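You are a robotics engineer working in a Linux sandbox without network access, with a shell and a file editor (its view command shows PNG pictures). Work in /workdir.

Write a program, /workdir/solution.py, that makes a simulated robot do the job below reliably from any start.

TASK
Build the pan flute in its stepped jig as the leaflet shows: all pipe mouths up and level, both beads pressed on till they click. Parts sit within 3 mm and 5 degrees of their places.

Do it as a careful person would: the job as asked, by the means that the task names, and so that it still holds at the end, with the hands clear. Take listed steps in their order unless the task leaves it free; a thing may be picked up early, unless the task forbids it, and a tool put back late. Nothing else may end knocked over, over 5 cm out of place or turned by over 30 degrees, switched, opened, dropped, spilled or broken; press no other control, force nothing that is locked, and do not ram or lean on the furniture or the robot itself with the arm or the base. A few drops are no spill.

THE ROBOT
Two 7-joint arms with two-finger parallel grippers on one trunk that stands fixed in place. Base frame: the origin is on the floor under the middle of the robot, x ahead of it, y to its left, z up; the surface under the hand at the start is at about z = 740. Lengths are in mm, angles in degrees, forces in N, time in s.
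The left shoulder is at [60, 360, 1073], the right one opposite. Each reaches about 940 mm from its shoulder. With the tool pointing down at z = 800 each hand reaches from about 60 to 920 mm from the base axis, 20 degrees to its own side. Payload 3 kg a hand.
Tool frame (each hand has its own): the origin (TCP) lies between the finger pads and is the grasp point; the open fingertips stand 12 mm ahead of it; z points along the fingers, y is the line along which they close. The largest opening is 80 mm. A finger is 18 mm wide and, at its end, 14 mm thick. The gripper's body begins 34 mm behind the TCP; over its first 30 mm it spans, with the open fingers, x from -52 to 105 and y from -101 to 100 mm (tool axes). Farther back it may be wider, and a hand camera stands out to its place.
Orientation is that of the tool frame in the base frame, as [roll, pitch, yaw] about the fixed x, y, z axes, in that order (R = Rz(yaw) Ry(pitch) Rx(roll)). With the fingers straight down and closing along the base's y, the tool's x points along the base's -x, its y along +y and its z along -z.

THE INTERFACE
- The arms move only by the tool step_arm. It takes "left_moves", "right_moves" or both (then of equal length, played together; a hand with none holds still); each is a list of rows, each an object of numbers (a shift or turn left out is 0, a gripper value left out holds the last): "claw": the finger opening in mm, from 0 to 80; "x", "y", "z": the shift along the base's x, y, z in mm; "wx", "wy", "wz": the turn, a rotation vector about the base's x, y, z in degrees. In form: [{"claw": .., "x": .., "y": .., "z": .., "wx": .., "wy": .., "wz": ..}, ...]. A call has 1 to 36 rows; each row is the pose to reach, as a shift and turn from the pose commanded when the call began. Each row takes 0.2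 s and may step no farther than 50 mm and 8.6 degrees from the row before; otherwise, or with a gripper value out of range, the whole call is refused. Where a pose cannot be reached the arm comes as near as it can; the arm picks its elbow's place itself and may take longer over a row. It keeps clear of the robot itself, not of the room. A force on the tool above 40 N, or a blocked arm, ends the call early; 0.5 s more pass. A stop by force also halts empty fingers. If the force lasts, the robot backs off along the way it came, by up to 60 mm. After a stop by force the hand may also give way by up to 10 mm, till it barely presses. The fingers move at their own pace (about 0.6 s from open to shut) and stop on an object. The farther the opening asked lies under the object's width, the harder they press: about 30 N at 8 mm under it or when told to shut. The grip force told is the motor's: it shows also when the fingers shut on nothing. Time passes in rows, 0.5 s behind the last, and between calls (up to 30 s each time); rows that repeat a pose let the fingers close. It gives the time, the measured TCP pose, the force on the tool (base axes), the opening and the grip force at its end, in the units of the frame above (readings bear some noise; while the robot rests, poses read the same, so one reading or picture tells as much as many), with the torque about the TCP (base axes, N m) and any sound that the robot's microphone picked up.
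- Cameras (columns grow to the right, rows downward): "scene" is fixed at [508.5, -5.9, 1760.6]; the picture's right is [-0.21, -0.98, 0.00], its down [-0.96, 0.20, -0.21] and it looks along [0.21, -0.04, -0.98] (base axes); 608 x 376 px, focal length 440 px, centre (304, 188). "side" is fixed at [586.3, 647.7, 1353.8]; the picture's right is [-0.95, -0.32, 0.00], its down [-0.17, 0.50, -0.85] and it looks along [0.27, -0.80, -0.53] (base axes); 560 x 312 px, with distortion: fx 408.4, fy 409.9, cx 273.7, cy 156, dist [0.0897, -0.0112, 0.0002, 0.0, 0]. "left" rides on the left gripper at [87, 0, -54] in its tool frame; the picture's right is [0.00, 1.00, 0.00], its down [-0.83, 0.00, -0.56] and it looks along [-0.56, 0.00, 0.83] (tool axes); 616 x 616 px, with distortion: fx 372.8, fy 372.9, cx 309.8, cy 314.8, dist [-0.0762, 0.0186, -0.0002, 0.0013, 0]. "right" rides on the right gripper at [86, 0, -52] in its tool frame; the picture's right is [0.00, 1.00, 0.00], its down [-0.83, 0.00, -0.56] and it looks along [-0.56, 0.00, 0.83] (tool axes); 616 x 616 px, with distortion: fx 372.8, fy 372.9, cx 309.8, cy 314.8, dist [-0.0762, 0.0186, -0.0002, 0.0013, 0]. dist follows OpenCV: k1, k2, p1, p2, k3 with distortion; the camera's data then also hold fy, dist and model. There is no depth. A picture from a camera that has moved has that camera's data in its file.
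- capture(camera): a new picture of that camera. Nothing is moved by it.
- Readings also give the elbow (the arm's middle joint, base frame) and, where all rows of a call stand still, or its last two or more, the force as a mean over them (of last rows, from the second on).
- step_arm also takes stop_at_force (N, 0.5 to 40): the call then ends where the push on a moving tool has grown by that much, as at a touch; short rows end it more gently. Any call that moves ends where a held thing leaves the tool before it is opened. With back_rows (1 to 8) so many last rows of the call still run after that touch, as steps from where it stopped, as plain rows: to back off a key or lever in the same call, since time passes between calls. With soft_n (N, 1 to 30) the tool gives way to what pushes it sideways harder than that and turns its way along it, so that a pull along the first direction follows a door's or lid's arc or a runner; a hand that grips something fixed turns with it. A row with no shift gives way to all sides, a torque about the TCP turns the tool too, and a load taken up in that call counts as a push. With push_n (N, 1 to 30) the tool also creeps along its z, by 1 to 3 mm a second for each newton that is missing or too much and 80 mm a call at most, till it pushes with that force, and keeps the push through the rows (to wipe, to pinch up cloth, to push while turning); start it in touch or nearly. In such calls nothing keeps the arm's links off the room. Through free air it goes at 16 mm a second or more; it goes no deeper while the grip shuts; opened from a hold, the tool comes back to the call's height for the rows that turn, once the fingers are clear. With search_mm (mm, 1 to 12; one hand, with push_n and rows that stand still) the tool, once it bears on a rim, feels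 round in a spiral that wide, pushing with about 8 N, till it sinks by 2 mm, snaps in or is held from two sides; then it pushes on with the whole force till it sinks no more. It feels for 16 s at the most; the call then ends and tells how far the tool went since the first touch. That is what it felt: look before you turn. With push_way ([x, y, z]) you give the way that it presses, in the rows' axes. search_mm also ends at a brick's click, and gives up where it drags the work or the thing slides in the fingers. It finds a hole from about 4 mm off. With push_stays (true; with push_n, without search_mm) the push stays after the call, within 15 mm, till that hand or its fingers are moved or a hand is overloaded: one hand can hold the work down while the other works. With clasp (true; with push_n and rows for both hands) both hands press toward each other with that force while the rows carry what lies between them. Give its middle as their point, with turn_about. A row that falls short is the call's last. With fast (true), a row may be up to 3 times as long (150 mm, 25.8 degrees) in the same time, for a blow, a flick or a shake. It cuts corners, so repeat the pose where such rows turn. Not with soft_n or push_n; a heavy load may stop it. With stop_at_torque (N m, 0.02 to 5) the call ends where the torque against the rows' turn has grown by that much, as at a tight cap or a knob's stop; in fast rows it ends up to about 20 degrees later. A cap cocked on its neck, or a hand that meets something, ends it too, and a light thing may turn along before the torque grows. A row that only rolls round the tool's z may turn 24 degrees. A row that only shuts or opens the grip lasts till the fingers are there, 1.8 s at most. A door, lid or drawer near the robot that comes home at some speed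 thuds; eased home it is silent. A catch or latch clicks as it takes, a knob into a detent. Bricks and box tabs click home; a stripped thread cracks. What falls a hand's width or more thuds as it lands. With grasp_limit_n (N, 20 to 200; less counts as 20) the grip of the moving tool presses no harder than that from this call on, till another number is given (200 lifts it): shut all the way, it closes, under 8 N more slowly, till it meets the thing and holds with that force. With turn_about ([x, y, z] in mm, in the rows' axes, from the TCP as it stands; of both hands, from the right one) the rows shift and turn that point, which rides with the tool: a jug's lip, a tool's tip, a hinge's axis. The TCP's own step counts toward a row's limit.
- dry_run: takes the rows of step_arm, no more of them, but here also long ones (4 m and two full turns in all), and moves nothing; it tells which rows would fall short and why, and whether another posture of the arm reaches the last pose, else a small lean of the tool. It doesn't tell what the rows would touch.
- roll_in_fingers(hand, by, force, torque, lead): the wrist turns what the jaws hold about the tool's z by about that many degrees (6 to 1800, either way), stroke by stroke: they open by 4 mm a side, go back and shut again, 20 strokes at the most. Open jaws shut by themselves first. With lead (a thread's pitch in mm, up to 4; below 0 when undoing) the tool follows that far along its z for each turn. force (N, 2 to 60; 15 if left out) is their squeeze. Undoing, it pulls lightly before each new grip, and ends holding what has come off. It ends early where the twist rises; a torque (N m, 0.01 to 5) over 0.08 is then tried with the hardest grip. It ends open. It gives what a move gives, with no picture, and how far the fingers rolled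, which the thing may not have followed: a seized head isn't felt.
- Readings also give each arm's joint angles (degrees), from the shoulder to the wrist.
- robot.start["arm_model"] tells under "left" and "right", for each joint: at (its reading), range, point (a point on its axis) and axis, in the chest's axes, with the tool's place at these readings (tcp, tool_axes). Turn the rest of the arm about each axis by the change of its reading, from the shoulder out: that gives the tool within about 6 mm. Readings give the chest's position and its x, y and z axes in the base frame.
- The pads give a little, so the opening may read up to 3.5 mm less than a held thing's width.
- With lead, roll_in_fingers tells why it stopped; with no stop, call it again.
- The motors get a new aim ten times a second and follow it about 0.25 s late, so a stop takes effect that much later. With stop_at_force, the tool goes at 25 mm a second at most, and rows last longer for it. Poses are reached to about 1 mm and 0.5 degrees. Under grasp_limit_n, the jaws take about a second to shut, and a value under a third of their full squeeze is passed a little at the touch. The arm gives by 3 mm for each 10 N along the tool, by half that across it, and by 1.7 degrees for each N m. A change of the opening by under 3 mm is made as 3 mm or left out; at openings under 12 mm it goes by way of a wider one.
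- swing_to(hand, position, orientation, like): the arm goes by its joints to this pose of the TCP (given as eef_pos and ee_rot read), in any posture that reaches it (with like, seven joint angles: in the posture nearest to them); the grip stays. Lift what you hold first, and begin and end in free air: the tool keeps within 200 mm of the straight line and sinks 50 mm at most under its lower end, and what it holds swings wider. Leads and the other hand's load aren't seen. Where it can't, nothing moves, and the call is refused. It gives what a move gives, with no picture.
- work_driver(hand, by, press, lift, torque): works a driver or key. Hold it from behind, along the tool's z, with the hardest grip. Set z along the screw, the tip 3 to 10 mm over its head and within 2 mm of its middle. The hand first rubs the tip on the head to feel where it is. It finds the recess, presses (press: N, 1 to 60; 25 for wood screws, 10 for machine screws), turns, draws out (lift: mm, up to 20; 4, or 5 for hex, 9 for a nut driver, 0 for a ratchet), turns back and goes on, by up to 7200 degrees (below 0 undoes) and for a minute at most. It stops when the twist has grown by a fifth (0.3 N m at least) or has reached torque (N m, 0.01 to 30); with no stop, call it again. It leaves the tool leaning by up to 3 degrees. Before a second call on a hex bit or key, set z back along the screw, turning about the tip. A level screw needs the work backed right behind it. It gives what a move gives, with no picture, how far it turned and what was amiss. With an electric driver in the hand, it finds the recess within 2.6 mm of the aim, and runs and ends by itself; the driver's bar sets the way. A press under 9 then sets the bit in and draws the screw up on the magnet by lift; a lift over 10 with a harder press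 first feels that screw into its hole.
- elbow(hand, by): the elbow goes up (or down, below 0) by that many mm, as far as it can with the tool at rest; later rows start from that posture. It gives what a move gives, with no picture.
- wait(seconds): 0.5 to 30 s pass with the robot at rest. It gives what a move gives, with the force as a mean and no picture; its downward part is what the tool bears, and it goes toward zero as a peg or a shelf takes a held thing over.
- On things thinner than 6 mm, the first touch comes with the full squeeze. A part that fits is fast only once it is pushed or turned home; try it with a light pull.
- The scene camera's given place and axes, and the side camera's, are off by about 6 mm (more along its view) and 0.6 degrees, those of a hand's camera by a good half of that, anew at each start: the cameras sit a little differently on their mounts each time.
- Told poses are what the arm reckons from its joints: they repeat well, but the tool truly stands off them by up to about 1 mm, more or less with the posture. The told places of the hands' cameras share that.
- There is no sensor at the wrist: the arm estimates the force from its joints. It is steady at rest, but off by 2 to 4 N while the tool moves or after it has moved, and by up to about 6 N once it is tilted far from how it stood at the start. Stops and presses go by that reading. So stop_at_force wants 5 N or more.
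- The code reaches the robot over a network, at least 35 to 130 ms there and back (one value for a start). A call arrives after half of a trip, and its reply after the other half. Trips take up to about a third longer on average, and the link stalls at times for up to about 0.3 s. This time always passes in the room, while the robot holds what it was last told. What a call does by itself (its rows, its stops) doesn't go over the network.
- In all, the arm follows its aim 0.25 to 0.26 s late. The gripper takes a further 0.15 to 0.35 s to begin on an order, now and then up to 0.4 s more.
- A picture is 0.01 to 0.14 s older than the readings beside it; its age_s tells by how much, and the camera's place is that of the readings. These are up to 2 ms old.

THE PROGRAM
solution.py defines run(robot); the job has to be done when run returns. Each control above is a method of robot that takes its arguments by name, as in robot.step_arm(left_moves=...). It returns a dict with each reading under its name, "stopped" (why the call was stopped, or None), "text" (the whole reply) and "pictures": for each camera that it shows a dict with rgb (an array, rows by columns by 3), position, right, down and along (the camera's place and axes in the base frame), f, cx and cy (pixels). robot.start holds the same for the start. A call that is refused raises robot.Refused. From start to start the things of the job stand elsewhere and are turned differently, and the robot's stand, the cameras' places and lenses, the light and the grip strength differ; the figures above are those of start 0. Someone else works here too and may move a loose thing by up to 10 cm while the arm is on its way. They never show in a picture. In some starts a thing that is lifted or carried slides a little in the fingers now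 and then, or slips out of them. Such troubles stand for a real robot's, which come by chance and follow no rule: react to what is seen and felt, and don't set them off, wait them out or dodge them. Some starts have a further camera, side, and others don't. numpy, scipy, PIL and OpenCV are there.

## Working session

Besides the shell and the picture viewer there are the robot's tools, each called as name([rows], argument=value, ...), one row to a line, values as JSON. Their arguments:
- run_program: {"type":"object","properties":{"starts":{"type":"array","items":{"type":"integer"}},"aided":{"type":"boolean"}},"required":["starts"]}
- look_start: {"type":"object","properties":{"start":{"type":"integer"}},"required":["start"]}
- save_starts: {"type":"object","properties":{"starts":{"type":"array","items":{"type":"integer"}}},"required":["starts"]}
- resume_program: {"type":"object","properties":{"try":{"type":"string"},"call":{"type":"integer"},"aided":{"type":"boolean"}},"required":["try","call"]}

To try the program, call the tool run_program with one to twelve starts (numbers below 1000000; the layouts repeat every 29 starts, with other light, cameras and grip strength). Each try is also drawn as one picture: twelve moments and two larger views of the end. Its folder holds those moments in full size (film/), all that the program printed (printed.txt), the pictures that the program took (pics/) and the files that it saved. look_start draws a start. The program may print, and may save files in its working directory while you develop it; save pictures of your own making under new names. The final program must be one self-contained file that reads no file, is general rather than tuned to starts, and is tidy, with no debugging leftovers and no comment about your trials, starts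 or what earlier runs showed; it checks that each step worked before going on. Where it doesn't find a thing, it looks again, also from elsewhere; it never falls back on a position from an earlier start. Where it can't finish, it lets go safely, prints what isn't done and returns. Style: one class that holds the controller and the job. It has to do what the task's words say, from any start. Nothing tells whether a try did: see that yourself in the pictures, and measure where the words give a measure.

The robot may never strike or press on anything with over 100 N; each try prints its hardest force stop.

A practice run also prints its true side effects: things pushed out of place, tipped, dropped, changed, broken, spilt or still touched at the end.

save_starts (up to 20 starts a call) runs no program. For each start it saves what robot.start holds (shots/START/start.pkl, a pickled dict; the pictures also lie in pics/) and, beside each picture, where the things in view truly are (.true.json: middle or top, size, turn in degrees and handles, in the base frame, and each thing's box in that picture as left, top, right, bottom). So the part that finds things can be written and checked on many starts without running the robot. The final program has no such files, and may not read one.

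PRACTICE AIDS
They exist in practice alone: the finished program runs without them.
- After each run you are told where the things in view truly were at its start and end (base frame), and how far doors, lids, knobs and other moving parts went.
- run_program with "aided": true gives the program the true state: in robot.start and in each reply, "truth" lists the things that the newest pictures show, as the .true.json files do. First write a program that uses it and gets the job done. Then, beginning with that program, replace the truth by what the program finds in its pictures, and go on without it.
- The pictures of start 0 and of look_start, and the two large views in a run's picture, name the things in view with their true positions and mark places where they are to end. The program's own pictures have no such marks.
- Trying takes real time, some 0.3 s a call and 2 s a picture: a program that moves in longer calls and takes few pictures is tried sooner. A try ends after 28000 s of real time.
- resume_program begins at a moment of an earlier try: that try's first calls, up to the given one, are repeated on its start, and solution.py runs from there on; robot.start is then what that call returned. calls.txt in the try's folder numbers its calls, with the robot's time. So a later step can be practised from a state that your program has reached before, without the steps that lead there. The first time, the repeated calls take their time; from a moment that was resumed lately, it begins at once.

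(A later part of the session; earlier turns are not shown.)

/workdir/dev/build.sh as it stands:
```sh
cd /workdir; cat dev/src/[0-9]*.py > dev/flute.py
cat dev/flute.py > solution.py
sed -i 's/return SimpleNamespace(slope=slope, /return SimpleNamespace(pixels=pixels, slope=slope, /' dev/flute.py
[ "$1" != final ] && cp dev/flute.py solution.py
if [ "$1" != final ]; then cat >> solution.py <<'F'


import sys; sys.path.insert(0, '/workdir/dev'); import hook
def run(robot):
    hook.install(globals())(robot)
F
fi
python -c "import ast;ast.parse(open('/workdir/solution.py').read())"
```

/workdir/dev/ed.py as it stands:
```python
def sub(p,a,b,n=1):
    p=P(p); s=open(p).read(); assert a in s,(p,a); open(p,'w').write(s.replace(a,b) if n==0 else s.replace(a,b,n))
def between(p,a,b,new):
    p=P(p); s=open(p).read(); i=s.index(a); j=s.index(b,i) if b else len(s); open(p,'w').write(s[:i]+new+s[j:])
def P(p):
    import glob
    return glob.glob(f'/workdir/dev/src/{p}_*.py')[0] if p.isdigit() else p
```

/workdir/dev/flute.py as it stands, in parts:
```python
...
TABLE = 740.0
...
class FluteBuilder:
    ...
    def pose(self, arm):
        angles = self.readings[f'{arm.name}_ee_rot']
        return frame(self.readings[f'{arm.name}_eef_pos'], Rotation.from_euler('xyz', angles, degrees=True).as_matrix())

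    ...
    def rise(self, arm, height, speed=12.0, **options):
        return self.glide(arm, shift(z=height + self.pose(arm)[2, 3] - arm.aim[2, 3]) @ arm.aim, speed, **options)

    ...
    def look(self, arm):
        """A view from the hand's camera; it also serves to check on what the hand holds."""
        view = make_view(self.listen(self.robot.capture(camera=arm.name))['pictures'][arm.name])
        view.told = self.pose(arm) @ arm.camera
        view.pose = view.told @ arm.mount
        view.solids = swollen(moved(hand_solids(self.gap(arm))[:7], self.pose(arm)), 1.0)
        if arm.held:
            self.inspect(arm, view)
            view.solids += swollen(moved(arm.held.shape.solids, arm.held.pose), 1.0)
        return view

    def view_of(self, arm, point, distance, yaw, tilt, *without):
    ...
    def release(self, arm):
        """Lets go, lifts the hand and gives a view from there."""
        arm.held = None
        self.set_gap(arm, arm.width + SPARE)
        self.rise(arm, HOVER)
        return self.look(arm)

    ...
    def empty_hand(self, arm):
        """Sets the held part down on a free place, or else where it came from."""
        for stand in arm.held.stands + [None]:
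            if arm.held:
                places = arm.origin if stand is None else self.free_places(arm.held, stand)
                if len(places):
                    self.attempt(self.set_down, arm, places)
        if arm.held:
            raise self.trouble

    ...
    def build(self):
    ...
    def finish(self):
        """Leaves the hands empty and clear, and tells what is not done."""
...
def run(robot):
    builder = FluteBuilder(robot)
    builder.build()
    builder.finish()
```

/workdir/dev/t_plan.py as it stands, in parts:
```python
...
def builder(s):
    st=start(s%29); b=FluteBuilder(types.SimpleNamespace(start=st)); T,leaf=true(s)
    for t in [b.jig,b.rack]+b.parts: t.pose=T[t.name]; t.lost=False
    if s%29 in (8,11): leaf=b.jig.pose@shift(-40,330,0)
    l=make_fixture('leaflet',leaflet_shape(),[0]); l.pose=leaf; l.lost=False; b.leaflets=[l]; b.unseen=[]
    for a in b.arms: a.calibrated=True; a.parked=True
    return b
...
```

```bash
cd /workdir; python - <<'E'
import sys; sys.path.insert(0,'dev')
from ed import *
sub('70','''"""Sets the held part down on a free place, or else where it came from."""''','''"""Sets the held part down: on a free place, or where it came from, or else on what is under the hand."""''')
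sub('70',"""        if arm.held:
            raise self.trouble
""","""        if arm.held:
            self.rise(arm, TABLE - self.pose(arm)[2, 3], 5, stop_at_force=6)
            arm.held.lost = True
            self.release(arm)
""")
sub('70',"""    builder.build()
    builder.finish()""","""    try:
        builder.build()
    finally:
        builder.finish()""")
E
sh dev/build.sh; grep "CHECKPOINT 2[0-2]" runs/025_start325/log.txt | cut -c1-80; echo 025_start325/ck_208.pkl > dev/resume.txt
```

```text
[   51] CHECKPOINT 21 seat right
[  458] CHECKPOINT 203 seat right
[  473] CHECKPOINT 208 advance upper bar
[  566] CHECKPOINT 226 advance upper bar
```

resume_program(try="025_start325", call=208)

```text
start 325: the program ran to its end; ended at 520 s after 83 calls; force stops 0; side effects: none; picture: runs/028_start325/film.png
truly, at the start (base frame, mm): pegged flute bar middle [658.0, -214.0, 767.0], turned 178.0 degrees; upper flute bar middle [650.0, -288.0, 747.0], turned 5.0 degrees; flute pipe middle [785.0, 148.0, 812.0], turned -90.0 degrees; flute pipe middle [635.0, 148.0, 805.0], turned -90.0 degrees; flute pipe middle [760.0, 192.0, 798.0], turned -90.0 degrees; flute pipe middle [660.0, 192.0, 795.0], turned -90.0 degrees; flute pipe middle [735.0, 148.0, 790.0], turned -90.0 degrees; flute pipe middle [685.0, 148.0, 785.0], turned -90.0 degrees; flute pipe middle [710.0, 192.0, 780.0], turned -90.0 degrees; locking bead middle [566.0, -23.0, 749.0], turned -163.0 degrees; locking bead middle [652.0, 30.0, 749.0], turned -101.0 degrees; teal gift box left front ear middle [613.0, 386.0, 741.0], turned to -0.0 degrees (shut 90.0, open 0.0); teal gift box inner wall middle [715.0, 329.0, 741.0], turned to -0.0 degrees (shut 90.0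, open 0.0); teal gift box wall top middle [715.0, 357.0, 741.0], turned to -0.0 degrees (shut 90.0, open 0.0); teal gift box front wall middle [715.0, 386.0, 741.0], turned to -0.0 degrees (shut 90.0, open 0.0); teal gift box left side middle [613.0, 483.0, 741.0], turned to -0.0 degrees (shut 90.0, open 0.0)
truly, at the end (base frame, mm): pegged flute bar middle [766.0, -34.0, 859.0], turned -90.0 degrees; upper flute bar middle [766.0, -34.0, 869.0], turned -90.0 degrees; flute pipe middle [765.0, 28.0, 828.0], turned -80.0 degrees; flute pipe middle [765.0, 7.0, 835.0], turned -130.0 degrees; flute pipe middle [766.0, -13.0, 842.0], turned -117.0 degrees; flute pipe middle [765.0, -35.0, 845.0], turned 16.0 degrees; flute pipe middle [766.0, -55.0, 850.0], turned -92.0 degrees; flute pipe middle [765.0, -76.0, 855.0], turned -30.0 degrees; flute pipe middle [765.0, -97.0, 860.0], turned -31.0 degrees; locking bead middle [766.0, -124.0, 885.0], turned -177.0 degrees; locking bead middle [766.0, 56.0, 885.0], turned -138.0 degrees
truly, parts that move: teal gift box left front ear turns from 90 (shut) to 0 (open) degrees: -0 at the start, -0 to -0 on the way, -0 at the end; teal gift box inner wall turns from 90 (shut) to 0 (open) degrees: -0 at the start, -0 to -0 on the way, -0 at the end; teal gift box wall top turns from 90 (shut) to 0 (open) degrees: -0 at the start, -0 to -0 on the way, -0 at the end; teal gift box front wall turns from 90 (shut) to 0 (open) degrees: -0 at the start, -0 to -0 on the way, -0 at the end; teal gift box left side turns from 90 (shut) to 0 (open) degrees: -0 at the start, -0 to -0 on the way, -0 at the end; teal gift box right front ear turns from 90 (shut) to 0 (open) degrees: -0 at the start, -0 to -0 on the way, -0 at the end
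seek t=362..385 upper bar
topple t=385..401 upper bar
seek t=401..423 upper bar
The pan flute is built.
real 161 clock 520.1 clicks 2 leaflets 1
```

run_program(starts=[430,431,432,433,434,438,447,454,457,460,467,476])

```text
start 430: the program ran to its end; ended at 385 s after 232 calls; force stops 0; side effects: none; picture: runs/029_start430/film.png
truly, at the start (base frame, mm): pegged flute bar middle [649.0, -177.0, 767.0], turned -110.0 degrees; upper flute bar middle [693.0, -351.0, 747.0], turned 1.0 degrees; flute pipe middle [785.0, 98.0, 812.0], turned -90.0 degrees; flute pipe middle [635.0, 98.0, 805.0], turned -90.0 degrees; flute pipe middle [760.0, 142.0, 798.0], turned -90.0 degrees; flute pipe middle [660.0, 142.0, 795.0], turned -90.0 degrees; flute pipe middle [735.0, 98.0, 790.0], turned -90.0 degrees; flute pipe middle [685.0, 98.0, 785.0], turned -90.0 degrees; flute pipe middle [710.0, 142.0, 780.0], turned -90.0 degrees; locking bead middle [567.0, 122.0, 749.0], turned 124.0 degrees; locking bead middle [674.0, -31.0, 749.0], turned -91.0 degrees; teal gift box left front ear middle [613.0, 336.0, 741.0], turned to -0.0 degrees (shut 90.0, open 0.0); teal gift box inner wall middle [715.0, 279.0, 741.0], turned to -0.0 degrees (shut 90.0, open 0.0); teal gift box wall top middle [715.0, 307.0, 741.0], turned to -0.0 degrees (shut 90.0, open 0.0); teal gift box front wall middle [715.0, 336.0, 741.0], turned to -0.0 degrees (shut 90.0, open 0.0); teal gift box left side middle [613.0, 433.0, 741.0], turned to -0.0 degrees (shut 90.0, open 0.0)
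truly, at the end (base frame, mm): pegged flute bar middle [765.0, -85.0, 859.0], turned -90.0 degrees; upper flute bar middle [766.0, -84.0, 869.0], turned 90.0 degrees; flute pipe middle [765.0, -22.0, 828.0], turned -51.0 degrees; flute pipe middle [766.0, -43.0, 835.0], turned -100.0 degrees; flute pipe middle [765.0, -64.0, 842.0], turned -19.0 degrees; flute pipe middle [766.0, -85.0, 845.0], turned -100.0 degrees; flute pipe middle [765.0, -106.0, 850.0], turned 0.0 degrees; flute pipe middle [766.0, -126.0, 855.0], turned -89.0 degrees; flute pipe middle [766.0, -147.0, 860.0], turned -51.0 degrees; locking bead middle [766.0, 5.0, 885.0], turned -63.0 degrees; locking bead middle [765.0, -175.0, 885.0], turned -51.0 degrees
truly, parts that move: teal gift box left front ear turns from 90 (shut) to 0 (open) degrees: -0 at the start, -0 to -0 on the way, -0 at the end; teal gift box inner wall turns from 90 (shut) to 0 (open) degrees: -0 at the start, -0 to -0 on the way, -0 at the end; teal gift box wall top turns from 90 (shut) to 0 (open) degrees: -0 at the start, -0 to -0 on the way, -0 at the end; teal gift box front wall turns from 90 (shut) to 0 (open) degrees: -0 at the start, -0 to -0 on the way, -0 at the end; teal gift box left side turns from 90 (shut) to 0 (open) degrees: -0 at the start, -0 to -0 on the way, -0 at the end; teal gift box right front ear turns from 90 (shut) to 0 (open) degrees: -0 at the start, -0 to -0 on the way, -0 at the end
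TROUBLE t=330 n=203 second bead : the second bead slipped out of the fingers
seek t=331..349 second bead
The pan flute is built.
real 431 clock 385.0 clicks 2 leaflets 2

start 431: the program ran to its end; ended at 532 s after 324 calls; force stops 0; side effects: none; picture: runs/029_start431/film.png
truly, at the start (base frame, mm): pegged flute bar middle [386.0, 46.0, 767.0], turned -112.0 degrees; upper flute bar middle [276.0, 35.0, 747.0], turned -106.0 degrees; flute pipe middle [698.0, -85.0, 812.0], turned 180.0 degrees; flute pipe middle [698.0, 65.0, 805.0], turned 180.0 degrees; flute pipe middle [742.0, -60.0, 798.0], turned 180.0 degrees; flute pipe middle [742.0, 40.0, 795.0], turned 180.0 degrees; flute pipe middle [698.0, -35.0, 790.0], turned 180.0 degrees; flute pipe middle [698.0, 15.0, 785.0], turned 180.0 degrees; flute pipe middle [742.0, -10.0, 780.0], turned 180.0 degrees; locking bead middle [566.0, 76.0, 749.0], turned 41.0 degrees; locking bead middle [412.0, -130.0, 749.0], turned -92.0 degrees; leaflet middle [596.0, -315.0, 873.0], turned 176.0 degrees; teal gift box inner wall middle [879.0, -15.0, 741.0], turned to -0.0 degrees (shut 90.0, open 0.0)
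truly, at the end (base frame, mm): pegged flute bar middle [516.0, -66.0, 859.0], turned 180.0 degrees; upper flute bar middle [516.0, -66.0, 869.0], turned -180.0 degrees; flute pipe middle [578.0, -65.0, 828.0], turned 150.0 degrees; flute pipe middle [557.0, -65.0, 835.0], turned 111.0 degrees; flute pipe middle [536.0, -65.0, 842.0], turned 112.0 degrees; flute pipe middle [515.0, -65.0, 845.0], turned 109.0 degrees; flute pipe middle [495.0, -65.0, 850.0], turned 110.0 degrees; flute pipe middle [474.0, -65.0, 855.0], turned 112.0 degrees; flute pipe middle [452.0, -65.0, 860.0], turned 120.0 degrees; locking bead middle [606.0, -66.0, 885.0], turned -26.0 degrees; locking bead middle [426.0, -65.0, 885.0], turned -151.0 degrees
truly, parts that move: teal gift box inner wall turns from 90 (shut) to 0 (open) degrees: -0 at the start, -0 to -0 on the way, -0 at the end; teal gift box wall top turns from 90 (shut) to 0 (open) degrees: -0 at the start, -0 to -0 on the way, -0 at the end; teal gift box right front ear turns from 90 (shut) to 0 (open) degrees: -0 at the start, -0 to -0 on the way, -0 at the end; teal gift box front wall turns from 90 (shut) to 0 (open) degrees: -0 at the start, -0 to -0 on the way, -0 at the end; teal gift box left front ear turns from 90 (shut) to 0 (open) degrees: -0 at the start, -0 to -0 on the way, -0 at the end
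rake t=73..123 right first bead
TROUBLE t=164 n=99 orange pipe : the orange pipe slid to the very fingertips
TROUBLE t=187 n=115 orange pipe : the orange pipe slid to the very fingertips
TROUBLE t=226 n=141 yellow pipe : the yellow pipe slipped out of the fingers
seek t=228..251 yellow pipe
TROUBLE t=318 n=193 teal pipe : the teal pipe slipped out of the fingers
seek t=319..342 teal pipe
The pan flute is built.
real 594 clock 531.7 clicks 2 leaflets 2

start 432: the program ran to its end; ended at 401 s after 246 calls; force stops 0; side effects: none; picture: runs/029_start432/film.png
truly, at the start (base frame, mm): pegged flute bar middle [351.0, 68.0, 767.0], turned -94.0 degrees; upper flute bar middle [266.0, 67.0, 747.0], turned -70.0 degrees; flute pipe middle [698.0, 15.0, 812.0], turned 180.0 degrees; flute pipe middle [698.0, 165.0, 805.0], turned 180.0 degrees; flute pipe middle [742.0, 40.0, 798.0], turned 180.0 degrees; flute pipe middle [742.0, 140.0, 795.0], turned 180.0 degrees; flute pipe middle [698.0, 65.0, 790.0], turned 180.0 degrees; flute pipe middle [698.0, 115.0, 785.0], turned 180.0 degrees; flute pipe middle [742.0, 90.0, 780.0], turned 180.0 degrees; locking bead middle [531.0, 193.0, 749.0], turned -21.0 degrees; locking bead middle [639.0, -58.0, 749.0], turned 138.0 degrees; leaflet middle [480.0, -235.0, 873.0], turned -171.0 degrees
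truly, at the end (base frame, mm): pegged flute bar middle [516.0, 35.0, 859.0], turned 180.0 degrees; upper flute bar middle [516.0, 35.0, 869.0], turned -180.0 degrees; flute pipe middle [579.0, 35.0, 828.0], turned 159.0 degrees; flute pipe middle [557.0, 35.0, 835.0], turned -131.0 degrees; flute pipe middle [536.0, 35.0, 842.0], turned -120.0 degrees; flute pipe middle [516.0, 35.0, 845.0], turned -131.0 degrees; flute pipe middle [494.0, 35.0, 850.0], turned -151.0 degrees; flute pipe middle [474.0, 35.0, 855.0], turned -111.0 degrees; flute pipe middle [452.0, 35.0, 860.0], turned -120.0 degrees; locking bead middle [426.0, 35.0, 885.0], turned 38.0 degrees; locking bead middle [606.0, 35.0, 885.0], turned 152.0 degrees
truly, parts that move: teal gift box inner wall turns from 90 (shut) to 0 (open) degrees: -0 at the start, -0 to -0 on the way, -0 at the end; teal gift box wall top turns from 90 (shut) to 0 (open) degrees: -0 at the start, -0 to -0 on the way, -0 at the end; teal gift box right front ear turns from 90 (shut) to 0 (open) degrees: -0 at the start, -0 to -0 on the way, -0 at the end; teal gift box front wall turns from 90 (shut) to 0 (open) degrees: -0 at the start, -0 to -0 on the way, -0 at the end; teal gift box left front ear turns from 90 (shut) to 0 (open) degrees: -0 at the start, -0 to -0 on the way, -0 at the end
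TROUBLE t=321 n=198 first bead : the first bead slipped out of the fingers
seek t=323..344 first bead
The pan flute is built.
real 461 clock 401.3 clicks 2 leaflets 1

start 433: the program ran to its end; ended at 423 s after 261 calls; force stops 0; side effects: none; picture: runs/029_start433/film.png
truly, at the start (base frame, mm): pegged flute bar middle [591.0, -210.0, 767.0], turned 103.0 degrees; upper flute bar middle [672.0, -406.0, 747.0], turned -21.0 degrees; flute pipe middle [785.0, -2.0, 812.0], turned -90.0 degrees; flute pipe middle [635.0, -2.0, 805.0], turned -90.0 degrees; flute pipe middle [760.0, 42.0, 798.0], turned -90.0 degrees; flute pipe middle [660.0, 42.0, 795.0], turned -90.0 degrees; flute pipe middle [735.0, -2.0, 790.0], turned -90.0 degrees; flute pipe middle [685.0, -2.0, 785.0], turned -90.0 degrees; flute pipe middle [710.0, 42.0, 780.0], turned -90.0 degrees; locking bead middle [851.0, -159.0, 749.0], turned 80.0 degrees; locking bead middle [617.0, -64.0, 749.0], turned 12.0 degrees; teal gift box left front ear middle [613.0, 236.0, 741.0], turned to -0.0 degrees (shut 90.0, open 0.0); teal gift box left side middle [613.0, 333.0, 741.0], turned to -0.0 degrees (shut 90.0, open 0.0); teal gift box front wall middle [715.0, 236.0, 741.0], turned to -0.0 degrees (shut 90.0, open 0.0); teal gift box wall top middle [715.0, 207.0, 741.0], turned to -0.0 degrees (shut 90.0, open 0.0); teal gift box inner wall middle [715.0, 178.0, 741.0], turned to -0.0 degrees (shut 90.0, open 0.0)
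truly, at the end (base frame, mm): pegged flute bar middle [766.0, -185.0, 859.0], turned 90.0 degrees; upper flute bar middle [766.0, -184.0, 869.0], turned 90.0 degrees; flute pipe middle [765.0, -122.0, 828.0], turned -44.0 degrees; flute pipe middle [765.0, -143.0, 835.0], turned -88.0 degrees; flute pipe middle [765.0, -164.0, 842.0], turned -50.0 degrees; flute pipe middle [765.0, -185.0, 845.0], turned -89.0 degrees; flute pipe middle [765.0, -206.0, 850.0], turned -80.0 degrees; flute pipe middle [765.0, -227.0, 855.0], turned -90.0 degrees; flute pipe middle [766.0, -248.0, 860.0], turned -89.0 degrees; locking bead middle [766.0, -95.0, 885.0], turned 38.0 degrees; locking bead middle [765.0, -275.0, 885.0], turned -8.0 degrees
truly, parts that move: teal gift box left front ear turns from 90 (shut) to 0 (open) degrees: -0 at the start, -0 to -0 on the way, -0 at the end; teal gift box left side turns from 90 (shut) to 0 (open) degrees: -0 at the start, -0 to -0 on the way, -0 at the end; teal gift box front wall turns from 90 (shut) to 0 (open) degrees: -0 at the start, -0 to -0 on the way, -0 at the end; teal gift box wall top turns from 90 (shut) to 0 (open) degrees: -0 at the start, -0 to -0 on the way, -0 at the end; teal gift box inner wall turns from 90 (shut) to 0 (open) degrees: -0 at the start, -0 to -0 on the way, -0 at the end; teal gift box right front ear turns from 90 (shut) to 0 (open) degrees: -0 at the start, -0 to -0 on the way, -0 at the end
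move_aside t=25..67 second bead
TROUBLE t=102 n=53 red pipe : the red pipe slipped out of the fingers
seek t=104..125 red pipe
TROUBLE t=164 n=87 orange pipe : the orange pipe slipped out of the fingers
seek t=166..188 orange pipe
The pan flute is built.
real 493 clock 423.2 clicks 2 leaflets 2

start 434: the program ran to its end; ended at 325 s after 216 calls; force stops 0; side effects: none; picture: runs/029_start434/film.png
truly, at the start (base frame, mm): pegged flute bar middle [779.0, -354.0, 767.0], turned -6.0 degrees; upper flute bar middle [581.0, -129.0, 747.0], turned 97.0 degrees; flute pipe middle [785.0, 48.0, 812.0], turned -90.0 degrees; flute pipe middle [635.0, 48.0, 805.0], turned -90.0 degrees; flute pipe middle [760.0, 92.0, 798.0], turned -90.0 degrees; flute pipe middle [660.0, 92.0, 795.0], turned -90.0 degrees; flute pipe middle [735.0, 48.0, 790.0], turned -90.0 degrees; flute pipe middle [685.0, 48.0, 785.0], turned -90.0 degrees; flute pipe middle [710.0, 92.0, 780.0], turned -90.0 degrees; locking bead middle [644.0, -93.0, 749.0], turned -78.0 degrees; locking bead middle [702.0, -218.0, 749.0], turned -17.0 degrees; teal gift box left front ear middle [613.0, 286.0, 741.0], turned to -0.0 degrees (shut 90.0, open 0.0); teal gift box left side middle [613.0, 383.0, 741.0], turned to -0.0 degrees (shut 90.0, open 0.0); teal gift box inner wall middle [715.0, 229.0, 741.0], turned to -0.0 degrees (shut 90.0, open 0.0); teal gift box wall top middle [715.0, 257.0, 741.0], turned to -0.0 degrees (shut 90.0, open 0.0); teal gift box front wall middle [715.0, 286.0, 741.0], turned to -0.0 degrees (shut 90.0, open 0.0)
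truly, at the end (base frame, mm): pegged flute bar middle [766.0, -135.0, 859.0], turned 90.0 degrees; upper flute bar middle [766.0, -135.0, 869.0], turned 90.0 degrees; flute pipe middle [765.0, -72.0, 828.0], turned -52.0 degrees; flute pipe middle [765.0, -92.0, 835.0], turned -89.0 degrees; flute pipe middle [766.0, -113.0, 841.0], turned -38.0 degrees; flute pipe middle [766.0, -135.0, 845.0], turned -89.0 degrees; flute pipe middle [765.0, -155.0, 850.0], turned 12.0 degrees; flute pipe middle [765.0, -177.0, 855.0], turned -90.0 degrees; flute pipe middle [765.0, -197.0, 859.0], turned -70.0 degrees; locking bead middle [765.0, -45.0, 885.0], turned -42.0 degrees; locking bead middle [766.0, -225.0, 885.0], turned 47.0 degrees
truly, parts that move: teal gift box left front ear turns from 90 (shut) to 0 (open) degrees: -0 at the start, -0 to -0 on the way, -0 at the end; teal gift box left side turns from 90 (shut) to 0 (open) degrees: -0 at the start, -0 to -0 on the way, -0 at the end; teal gift box inner wall turns from 90 (shut) to 0 (open) degrees: -0 at the start, -0 to -0 on the way, -0 at the end; teal gift box wall top turns from 90 (shut) to 0 (open) degrees: -0 at the start, -0 to -0 on the way, -0 at the end; teal gift box front wall turns from 90 (shut) to 0 (open) degrees: -0 at the start, -0 to -0 on the way, -0 at the end; teal gift box right front ear turns from 90 (shut) to 0 (open) degrees: -0 at the start, -0 to -0 on the way, -0 at the end
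The pan flute is built.
real 407 clock 325.2 clicks 2 leaflets 2

start 438: the program ran to its end; ended at 581 s after 349 calls; force stops 0; side effects: none; picture: runs/029_start438/film.png
truly, at the start (base frame, mm): pegged flute bar middle [626.0, 35.0, 767.0], turned -36.0 degrees; upper flute bar middle [745.0, -251.0, 747.0], turned 161.0 degrees; flute pipe middle [785.0, 148.0, 812.0], turned -90.0 degrees; flute pipe middle [635.0, 148.0, 805.0], turned -90.0 degrees; flute pipe middle [760.0, 192.0, 798.0], turned -90.0 degrees; flute pipe middle [660.0, 192.0, 795.0], turned -90.0 degrees; flute pipe middle [735.0, 148.0, 790.0], turned -90.0 degrees; flute pipe middle [685.0, 148.0, 785.0], turned -90.0 degrees; flute pipe middle [710.0, 192.0, 780.0], turned -90.0 degrees; locking bead middle [816.0, 98.0, 749.0], turned -89.0 degrees; locking bead middle [837.0, -61.0, 749.0], turned 9.0 degrees; teal gift box left front ear middle [613.0, 386.0, 741.0], turned to -0.0 degrees (shut 90.0, open 0.0); teal gift box left side middle [613.0, 483.0, 741.0], turned to -0.0 degrees (shut 90.0, open 0.0); teal gift box inner wall middle [715.0, 328.0, 741.0], turned to -0.0 degrees (shut 90.0, open 0.0); teal gift box wall top middle [715.0, 357.0, 741.0], turned to -0.0 degrees (shut 90.0, open 0.0); teal gift box front wall middle [715.0, 386.0, 741.0], turned to -0.0 degrees (shut 90.0, open 0.0)
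truly, at the end (base frame, mm): pegged flute bar middle [765.0, -35.0, 859.0], turned 90.0 degrees; upper flute bar middle [766.0, -35.0, 869.0], turned -90.0 degrees; flute pipe middle [766.0, 28.0, 828.0], turned -109.0 degrees; flute pipe middle [765.0, 7.0, 835.0], turned -113.0 degrees; flute pipe middle [766.0, -14.0, 842.0], turned -113.0 degrees; flute pipe middle [765.0, -35.0, 845.0], turned -138.0 degrees; flute pipe middle [765.0, -56.0, 850.0], turned -130.0 degrees; flute pipe middle [766.0, -77.0, 855.0], turned -40.0 degrees; flute pipe middle [766.0, -98.0, 860.0], turned -31.0 degrees; locking bead middle [765.0, 55.0, 885.0], turned -42.0 degrees; locking bead middle [765.0, -125.0, 885.0], turned 113.0 degrees
truly, parts that move: teal gift box left front ear turns from 90 (shut) to 0 (open) degrees: -0 at the start, -0 to -0 on the way, -0 at the end; teal gift box left side turns from 90 (shut) to 0 (open) degrees: -0 at the start, -0 to -0 on the way, -0 at the end; teal gift box inner wall turns from 90 (shut) to 0 (open) degrees: -0 at the start, -0 to -0 on the way, -0 at the end; teal gift box wall top turns from 90 (shut) to 0 (open) degrees: -0 at the start, -0 to -0 on the way, -0 at the end; teal gift box front wall turns from 90 (shut) to 0 (open) degrees: -0 at the start, -0 to -0 on the way, -0 at the end; teal gift box right front ear turns from 90 (shut) to 0 (open) degrees: -0 at the start, -0 to -0 on the way, -0 at the end
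rake t=94..188 left first bead
rake t=188..256 left second bead
rake t=398..445 right first bead
The pan flute is built.
real 695 clock 581.2 clicks 2 leaflets 2

start 447: the program ran to its end; ended at 538 s after 323 calls; force stops 0; side effects: none; picture: runs/029_start447/film.png
truly, at the start (base frame, mm): pegged flute bar middle [701.0, -223.0, 767.0], turned 8.0 degrees; upper flute bar middle [751.0, -301.0, 747.0], turned 0.0 degrees; flute pipe middle [835.0, 148.0, 812.0], turned -90.0 degrees; flute pipe middle [685.0, 148.0, 805.0], turned -90.0 degrees; flute pipe middle [810.0, 192.0, 798.0], turned -90.0 degrees; flute pipe middle [710.0, 192.0, 795.0], turned -90.0 degrees; flute pipe middle [785.0, 148.0, 790.0], turned -90.0 degrees; flute pipe middle [735.0, 148.0, 785.0], turned -90.0 degrees; flute pipe middle [760.0, 192.0, 780.0], turned -90.0 degrees; locking bead middle [890.0, 74.0, 749.0], turned -28.0 degrees; locking bead middle [728.0, 21.0, 749.0], turned 154.0 degrees; teal gift box left front ear middle [663.0, 386.0, 741.0], turned to -0.0 degrees (shut 90.0, open 0.0)
truly, at the end (base frame, mm): pegged flute bar middle [816.0, -35.0, 859.0], turned 90.0 degrees; upper flute bar middle [816.0, -35.0, 869.0], turned 90.0 degrees; flute pipe middle [815.0, 28.0, 828.0], turned -91.0 degrees; flute pipe middle [815.0, 7.0, 835.0], turned -90.0 degrees; flute pipe middle [816.0, -14.0, 842.0], turned -129.0 degrees; flute pipe middle [816.0, -35.0, 845.0], turned -50.0 degrees; flute pipe middle [815.0, -56.0, 850.0], turned -40.0 degrees; flute pipe middle [816.0, -77.0, 855.0], turned -20.0 degrees; flute pipe middle [816.0, -99.0, 859.0], turned -30.0 degrees; locking bead middle [816.0, 55.0, 885.0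], turned -4.0 degrees; locking bead middle [816.0, -125.0, 885.0], turned -176.0 degrees
truly, parts that move: teal gift box left front ear turns from 90 (shut) to 0 (open) degrees: -0 at the start, -0 to -0 on the way, -0 at the end; teal gift box inner wall turns from 90 (shut) to 0 (open) degrees: -0 at the start, -0 to -0 on the way, -0 at the end; teal gift box wall top turns from 90 (shut) to 0 (open) degrees: -0 at the start, -0 to -0 on the way, -0 at the end; teal gift box front wall turns from 90 (shut) to 0 (open) degrees: -0 at the start, -0 to -0 on the way, -0 at the end; teal gift box right front ear turns from 90 (shut) to 0 (open) degrees: -0 at the start, -0 to -0 on the way, -0 at the end
rake t=96..220 left second bead
The pan flute is built.
real 608 clock 537.9 clicks 2 leaflets 2

start 454: the program ran to its end; ended at 470 s after 308 calls; force stops 0; side effects: none; picture: runs/029_start454/film.png
truly, at the start (base frame, mm): pegged flute bar middle [715.0, -279.0, 767.0], turned 4.0 degrees; upper flute bar middle [714.0, -346.0, 747.0], turned -175.0 degrees; flute pipe middle [785.0, 98.0, 812.0], turned -90.0 degrees; flute pipe middle [635.0, 98.0, 805.0], turned -90.0 degrees; flute pipe middle [760.0, 142.0, 798.0], turned -90.0 degrees; flute pipe middle [660.0, 142.0, 795.0], turned -90.0 degrees; flute pipe middle [735.0, 98.0, 790.0], turned -90.0 degrees; flute pipe middle [685.0, 98.0, 785.0], turned -90.0 degrees; flute pipe middle [710.0, 142.0, 780.0], turned -90.0 degrees; locking bead middle [831.0, -67.0, 749.0], turned -100.0 degrees; locking bead middle [570.0, -95.0, 749.0], turned 168.0 degrees; teal gift box left front ear middle [613.0, 336.0, 741.0], turned to -0.0 degrees (shut 90.0, open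 0.0); teal gift box inner wall middle [715.0, 278.0, 741.0], turned to -0.0 degrees (shut 90.0, open 0.0); teal gift box wall top middle [715.0, 307.0, 741.0], turned to -0.0 degrees (shut 90.0, open 0.0); teal gift box front wall middle [715.0, 336.0, 741.0], turned to -0.0 degrees (shut 90.0, open 0.0); teal gift box left side middle [613.0, 433.0, 741.0], turned to -0.0 degrees (shut 90.0, open 0.0)
truly, at the end (base frame, mm): pegged flute bar middle [765.0, -85.0, 859.0], turned -90.0 degrees; upper flute bar middle [765.0, -85.0, 869.0], turned -91.0 degrees; flute pipe middle [765.0, -22.0, 828.0], turned -67.0 degrees; flute pipe middle [765.0, -43.0, 835.0], turned -100.0 degrees; flute pipe middle [766.0, -65.0, 842.0], turned -20.0 degrees; flute pipe middle [765.0, -85.0, 845.0], turned -100.0 degrees; flute pipe middle [765.0, -106.0, 850.0], turned 0.0 degrees; flute pipe middle [765.0, -127.0, 855.0], turned -89.0 degrees; flute pipe middle [765.0, -148.0, 859.0], turned -52.0 degrees; locking bead middle [765.0, -175.0, 885.0], turned -152.0 degrees; locking bead middle [766.0, 5.0, 885.0], turned 166.0 degrees
truly, parts that move: teal gift box left front ear turns from 90 (shut) to 0 (open) degrees: -0 at the start, -0 to -0 on the way, -0 at the end; teal gift box inner wall turns from 90 (shut) to 0 (open) degrees: -0 at the start, -0 to -0 on the way, -0 at the end; teal gift box wall top turns from 90 (shut) to 0 (open) degrees: -0 at the start, -0 to -0 on the way, -0 at the end; teal gift box front wall turns from 90 (shut) to 0 (open) degrees: -0 at the start, -0 to -0 on the way, -0 at the end; teal gift box left side turns from 90 (shut) to 0 (open) degrees: -0 at the start, -0 to -0 on the way, -0 at the end; teal gift box right front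 ear turns from 90 (shut) to 0 (open) degrees: -0 at the start, -0 to -0 on the way, -0 at the end
rake t=77..201 right first bead
The pan flute is built.
real 578 clock 470.3 clicks 2 leaflets 2

start 457: the program ran to its end; ended at 475 s after 299 calls; force stops 0; side effects: none; picture: runs/029_start457/film.png
truly, at the start (base frame, mm): pegged flute bar middle [575.0, 115.0, 767.0], turned 166.0 degrees; upper flute bar middle [331.0, -53.0, 747.0], turned -74.0 degrees; flute pipe middle [748.0, -35.0, 812.0], turned 180.0 degrees; flute pipe middle [748.0, 115.0, 805.0], turned 180.0 degrees; flute pipe middle [792.0, -10.0, 798.0], turned 180.0 degrees; flute pipe middle [792.0, 90.0, 795.0], turned 180.0 degrees; flute pipe middle [748.0, 15.0, 790.0], turned 180.0 degrees; flute pipe middle [748.0, 65.0, 785.0], turned 180.0 degrees; flute pipe middle [792.0, 40.0, 780.0], turned 180.0 degrees; locking bead middle [865.0, -14.0, 749.0], turned 14.0 degrees; locking bead middle [614.0, -121.0, 749.0], turned 94.0 degrees; leaflet middle [626.0, -255.0, 873.0], turned -177.0 degrees
truly, at the end (base frame, mm): pegged flute bar middle [566.0, -15.0, 859.0], turned 0.0 degrees; upper flute bar middle [566.0, -15.0, 869.0], turned 0.0 degrees; flute pipe middle [628.0, -15.0, 828.0], turned 150.0 degrees; flute pipe middle [607.0, -15.0, 835.0], turned 141.0 degrees; flute pipe middle [587.0, -15.0, 842.0], turned 149.0 degrees; flute pipe middle [566.0, -15.0, 845.0], turned -120.0 degrees; flute pipe middle [545.0, -15.0, 850.0], turned -151.0 degrees; flute pipe middle [523.0, -15.0, 855.0], turned -111.0 degrees; flute pipe middle [503.0, -15.0, 860.0], turned -151.0 degrees; locking bead middle [656.0, -15.0, 885.0], turned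 98.0 degrees; locking bead middle [476.0, -15.0, 885.0], turned 174.0 degrees
truly, parts that move: teal gift box inner wall turns from 90 (shut) to 0 (open) degrees: -0 at the start, -0 to -0 on the way, -0 at the end; teal gift box right front ear turns from 90 (shut) to 0 (open) degrees: -0 at the start, -0 to -0 on the way, -0 at the end; teal gift box wall top turns from 90 (shut) to 0 (open) degrees: -0 at the start, -0 to -0 on the way, -0 at the end; teal gift box front wall turns from 90 (shut) to 0 (open) degrees: -0 at the start, -0 to -0 on the way, -0 at the end; teal gift box left front ear turns from 90 (shut) to 0 (open) degrees: -0 at the start, -0 to -0 on the way, -0 at the end
move_aside t=25..67 first bead
rake t=108..192 right second bead
The pan flute is built.
real 571 clock 474.7 clicks 2 leaflets 1

start 460: the program ran to its end; ended at 385 s after 254 calls; force stops 0; side effects: none; picture: runs/029_start460/film.png
truly, at the start (base frame, mm): pegged flute bar middle [386.0, 46.0, 767.0], turned -112.0 degrees; upper flute bar middle [276.0, 35.0, 747.0], turned -106.0 degrees; flute pipe middle [698.0, -85.0, 812.0], turned -180.0 degrees; flute pipe middle [698.0, 65.0, 805.0], turned 180.0 degrees; flute pipe middle [742.0, -60.0, 798.0], turned 180.0 degrees; flute pipe middle [742.0, 40.0, 795.0], turned 180.0 degrees; flute pipe middle [698.0, -35.0, 790.0], turned 180.0 degrees; flute pipe middle [698.0, 15.0, 785.0], turned 180.0 degrees; flute pipe middle [742.0, -10.0, 780.0], turned 180.0 degrees; locking bead middle [566.0, 76.0, 749.0], turned 41.0 degrees; locking bead middle [412.0, -130.0, 749.0], turned -92.0 degrees; leaflet middle [597.0, -315.0, 873.0], turned 176.0 degrees
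truly, at the end (base frame, mm): pegged flute bar middle [516.0, -65.0, 859.0], turned 180.0 degrees; upper flute bar middle [516.0, -65.0, 869.0], turned 180.0 degrees; flute pipe middle [578.0, -65.0, 828.0], turned 150.0 degrees; flute pipe middle [557.0, -65.0, 835.0], turned 101.0 degrees; flute pipe middle [537.0, -65.0, 841.0], turned 120.0 degrees; flute pipe middle [515.0, -64.0, 845.0], turned 109.0 degrees; flute pipe middle [494.0, -64.0, 850.0], turned 119.0 degrees; flute pipe middle [473.0, -65.0, 855.0], turned 112.0 degrees; flute pipe middle [453.0, -65.0, 859.0], turned 120.0 degrees; locking bead middle [606.0, -65.0, 885.0], turned 74.0 degrees; locking bead middle [426.0, -65.0, 885.0], turned -153.0 degrees
truly, parts that move: teal gift box inner wall turns from 90 (shut) to 0 (open) degrees: -0 at the start, -0 to -0 on the way, -0 at the end; teal gift box wall top turns from 90 (shut) to 0 (open) degrees: -0 at the start, -0 to -0 on the way, -0 at the end; teal gift box right front ear turns from 90 (shut) to 0 (open) degrees: -0 at the start, -0 to -0 on the way, -0 at the end; teal gift box front wall turns from 90 (shut) to 0 (open) degrees: -0 at the start, -0 to -0 on the way, -0 at the end; teal gift box left front ear turns from 90 (shut) to 0 (open) degrees: -0 at the start, -0 to -0 on the way, -0 at the end
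rake t=68..108 right first bead
The pan flute is built.
real 457 clock 384.8 clicks 2 leaflets 2

start 467: the program ran to its end; ended at 611 s after 365 calls; force stops 0; side effects: none; picture: runs/029_start467/film.png
truly, at the start (base frame, mm): pegged flute bar middle [626.0, 35.0, 767.0], turned -36.0 degrees; upper flute bar middle [745.0, -251.0, 747.0], turned 161.0 degrees; flute pipe middle [785.0, 148.0, 812.0], turned -90.0 degrees; flute pipe middle [635.0, 148.0, 805.0], turned -90.0 degrees; flute pipe middle [760.0, 192.0, 798.0], turned -90.0 degrees; flute pipe middle [660.0, 192.0, 795.0], turned -90.0 degrees; flute pipe middle [735.0, 148.0, 790.0], turned -90.0 degrees; flute pipe middle [685.0, 148.0, 785.0], turned -90.0 degrees; flute pipe middle [710.0, 192.0, 780.0], turned -90.0 degrees; locking bead middle [816.0, 98.0, 749.0], turned -89.0 degrees; locking bead middle [837.0, -61.0, 749.0], turned 9.0 degrees; teal gift box left front ear middle [613.0, 386.0, 741.0], turned to -0.0 degrees (shut 90.0, open 0.0); teal gift box inner wall middle [715.0, 328.0, 741.0], turned to -0.0 degrees (shut 90.0, open 0.0); teal gift box wall top middle [715.0, 357.0, 741.0], turned to -0.0 degrees (shut 90.0, open 0.0); teal gift box front wall middle [715.0, 386.0, 741.0], turned to -0.0 degrees (shut 90.0, open 0.0); teal gift box left side middle [613.0, 483.0, 741.0], turned to -0.0 degrees (shut 90.0, open 0.0)
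truly, at the end (base frame, mm): pegged flute bar middle [765.0, -35.0, 859.0], turned 90.0 degrees; upper flute bar middle [765.0, -35.0, 869.0], turned -90.0 degrees; flute pipe middle [765.0, 28.0, 828.0], turned -105.0 degrees; flute pipe middle [765.0, 7.0, 835.0], turned -120.0 degrees; flute pipe middle [765.0, -14.0, 842.0], turned -116.0 degrees; flute pipe middle [765.0, -35.0, 845.0], turned -138.0 degrees; flute pipe middle [765.0, -56.0, 850.0], turned -129.0 degrees; flute pipe middle [765.0, -77.0, 855.0], turned -33.0 degrees; flute pipe middle [766.0, -98.0, 859.0], turned -33.0 degrees; locking bead middle [765.0, 55.0, 885.0], turned -6.0 degrees; locking bead middle [765.0, -125.0, 885.0], turned 139.0 degrees
truly, parts that move: teal gift box left front ear turns from 90 (shut) to 0 (open) degrees: -0 at the start, -0 to -0 on the way, -0 at the end; teal gift box inner wall turns from 90 (shut) to 0 (open) degrees: -0 at the start, -0 to -0 on the way, -0 at the end; teal gift box wall top turns from 90 (shut) to 0 (open) degrees: -0 at the start, -0 to -0 on the way, -0 at the end; teal gift box front wall turns from 90 (shut) to 0 (open) degrees: -0 at the start, -0 to -0 on the way, -0 at the end; teal gift box left side turns from 90 (shut) to 0 (open) degrees: -0 at the start, -0 to -0 on the way, -0 at the end; teal gift box right front ear turns from 90 (shut) to 0 (open) degrees: -0 at the start, -0 to -0 on the way, -0 at the end
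rake t=96..189 left first bead
rake t=189..260 left second bead
rake t=408..456 right first bead
press t=594..606 second bead
The pan flute is built.
real 708 clock 611.0 clicks 2 leaflets 2

start 476: the program ran to its end; ended at 591 s after 334 calls; force stops 0; side effects: none; picture: runs/029_start476/film.png
truly, at the start (base frame, mm): pegged flute bar middle [701.0, -223.0, 767.0], turned 8.0 degrees; upper flute bar middle [751.0, -301.0, 747.0], turned 0.0 degrees; flute pipe middle [835.0, 148.0, 812.0], turned -90.0 degrees; flute pipe middle [685.0, 148.0, 805.0], turned -90.0 degrees; flute pipe middle [810.0, 192.0, 798.0], turned -90.0 degrees; flute pipe middle [710.0, 192.0, 795.0], turned -90.0 degrees; flute pipe middle [785.0, 148.0, 790.0], turned -90.0 degrees; flute pipe middle [735.0, 148.0, 785.0], turned -90.0 degrees; flute pipe middle [760.0, 192.0, 780.0], turned -90.0 degrees; locking bead middle [890.0, 74.0, 749.0], turned -28.0 degrees; locking bead middle [728.0, 21.0, 749.0], turned 154.0 degrees; teal gift box left front ear middle [663.0, 386.0, 741.0], turned to -0.0 degrees (shut 90.0, open 0.0); teal gift box inner wall middle [765.0, 328.0, 741.0], turned to -0.0 degrees (shut 90.0, open 0.0); teal gift box wall top middle [765.0, 357.0, 741.0], turned to -0.0 degrees (shut 90.0, open 0.0)
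truly, at the end (base frame, mm): pegged flute bar middle [816.0, -36.0, 859.0], turned -90.0 degrees; upper flute bar middle [816.0, -35.0, 869.0], turned 90.0 degrees; flute pipe middle [816.0, 28.0, 827.0], turned -91.0 degrees; flute pipe middle [815.0, 7.0, 835.0], turned -90.0 degrees; flute pipe middle [816.0, -14.0, 842.0], turned -129.0 degrees; flute pipe middle [815.0, -35.0, 845.0], turned -49.0 degrees; flute pipe middle [815.0, -56.0, 850.0], turned -40.0 degrees; flute pipe middle [815.0, -77.0, 855.0], turned -20.0 degrees; flute pipe middle [815.0, -98.0, 860.0], turned -30.0 degrees; locking bead middle [816.0, 54.0, 885.0], turned 109.0 degrees; locking bead middle [815.0, -126.0, 885.0], turned 172.0 degrees
truly, parts that move: teal gift box left front ear turns from 90 (shut) to 0 (open) degrees: -0 at the start, -0 to -0 on the way, -0 at the end; teal gift box inner wall turns from 90 (shut) to 0 (open) degrees: -0 at the start, -0 to -0 on the way, -0 at the end; teal gift box wall top turns from 90 (shut) to 0 (open) degrees: -0 at the start, -0 to -0 on the way, -0 at the end; teal gift box front wall turns from 90 (shut) to 0 (open) degrees: -0 at the start, -0 to -0 on the way, -0 at the end; teal gift box right front ear turns from 90 (shut) to 0 (open) degrees: -0 at the start, -0 to -0 on the way, -0 at the end
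TROUBLE t=47 n=20 pegged bar : the pegged bar slipped out of the fingers
seek t=49..70 pegged bar
rake t=136..258 left second bead
The pan flute is built.
real 668 clock 591.0 clicks 2 leaflets 2
```

```bash
cd /workdir && ls dev && cat dev/build.sh && sh dev/build.sh final && wc -l solution.py && grep -n "hook\|open(\|import " solution.py && tail -30 solution.py
```

```text
__pycache__
ba.py
build.sh
cases.pkl
ck.py
crop.py
e1.py
ed.py
exp_drop.py
f.sh
flute.py
found.pkl
geo.py
grasps.pkl
hand.pkl
he4.npy
hook.py
lg.sh
lie_cols.pkl
lv.py
meas.py
meas2.py
mk_grasps.py
mk_hand.py
mont.py
old
r_bar.py
r_bead.py
r_pipe.py
refit.py
resume.txt
show.py
src
summ.py
summ.txt
surveys
t1.py
t_bar.py
t_bar2.py
t_col.py
t_dense.py
t_drop.py
t_drop1.py
t_dry.py
t_foot.py
t_grasp.py
t_hand.py
t_inhand.py
t_lay.py
t_leaf.py
t_leaf2.py
t_lie.py
t_mix.py
t_opt.py
t_plan.py
t_reach.py
t_search.py
t_slide.py
t_spot.py
t_sup.py
t_survey.py
t_top.py
t_x.py
tl.py
two.sh
x_drift.py
x_hand.py
xlib.py
z.py
cd /workdir; cat dev/src/[0-9]*.py > dev/flute.py
cat dev/flute.py > solution.py
sed -i 's/return SimpleNamespace(slope=slope, /return SimpleNamespace(pixels=pixels, slope=slope, /' dev/flute.py
[ "$1" != final ] && cp dev/flute.py solution.py
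if [ "$1" != final ]; then cat >> solution.py <<'F'


import sys; sys.path.insert(0, '/workdir/dev'); import hook
def run(robot):
    hook.install(globals())(robot)
F
fi
python -c "import ast;ast.parse(open('/workdir/solution.py').read())"
1691 solution.py
2:from collections import namedtuple
3:from contextlib import suppress
4:from functools import lru_cache
5:from types import SimpleNamespace
7:import cv2
8:import numpy as np
9:from numpy.linalg import norm
10:from scipy.optimize import least_squares
11:from scipy.spatial.transform import Rotation
            return
        for part in self.parts:
            if part.lost:
                self.attempt(self.seek, part)
        for part in self.parts:
            if part.kind == 'bead' and not part.lost:
                self.attempt(self.free_bead, part)
        first, second = self.parts[-2:]
        if all(map(self.install, self.parts[:-2])):
            if not (first.lost or second.lost) and (first.pose - second.pose)[:3, 3] @ self.jig.pose[:3, 0] > 0:
                first.seat, second.seat = second.seat, first.seat
            self.install(first)
            self.install(second)

    def finish(self):
        """Leaves the hands empty and clear, and tells what is not done."""
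        for arm in self.hands():
            if arm.held:
                self.attempt(self.empty_hand, arm)
            self.attempt(self.park, arm)
        undone = [part.name for part in self.parts if not part.done]
        print(f"Not in place: {', '.join(undone)} ({self.trouble})." if undone else 'The pan flute is built.')


def run(robot):
    builder = FluteBuilder(robot)
    try:
        builder.build()
    finally:
        builder.finish()
```

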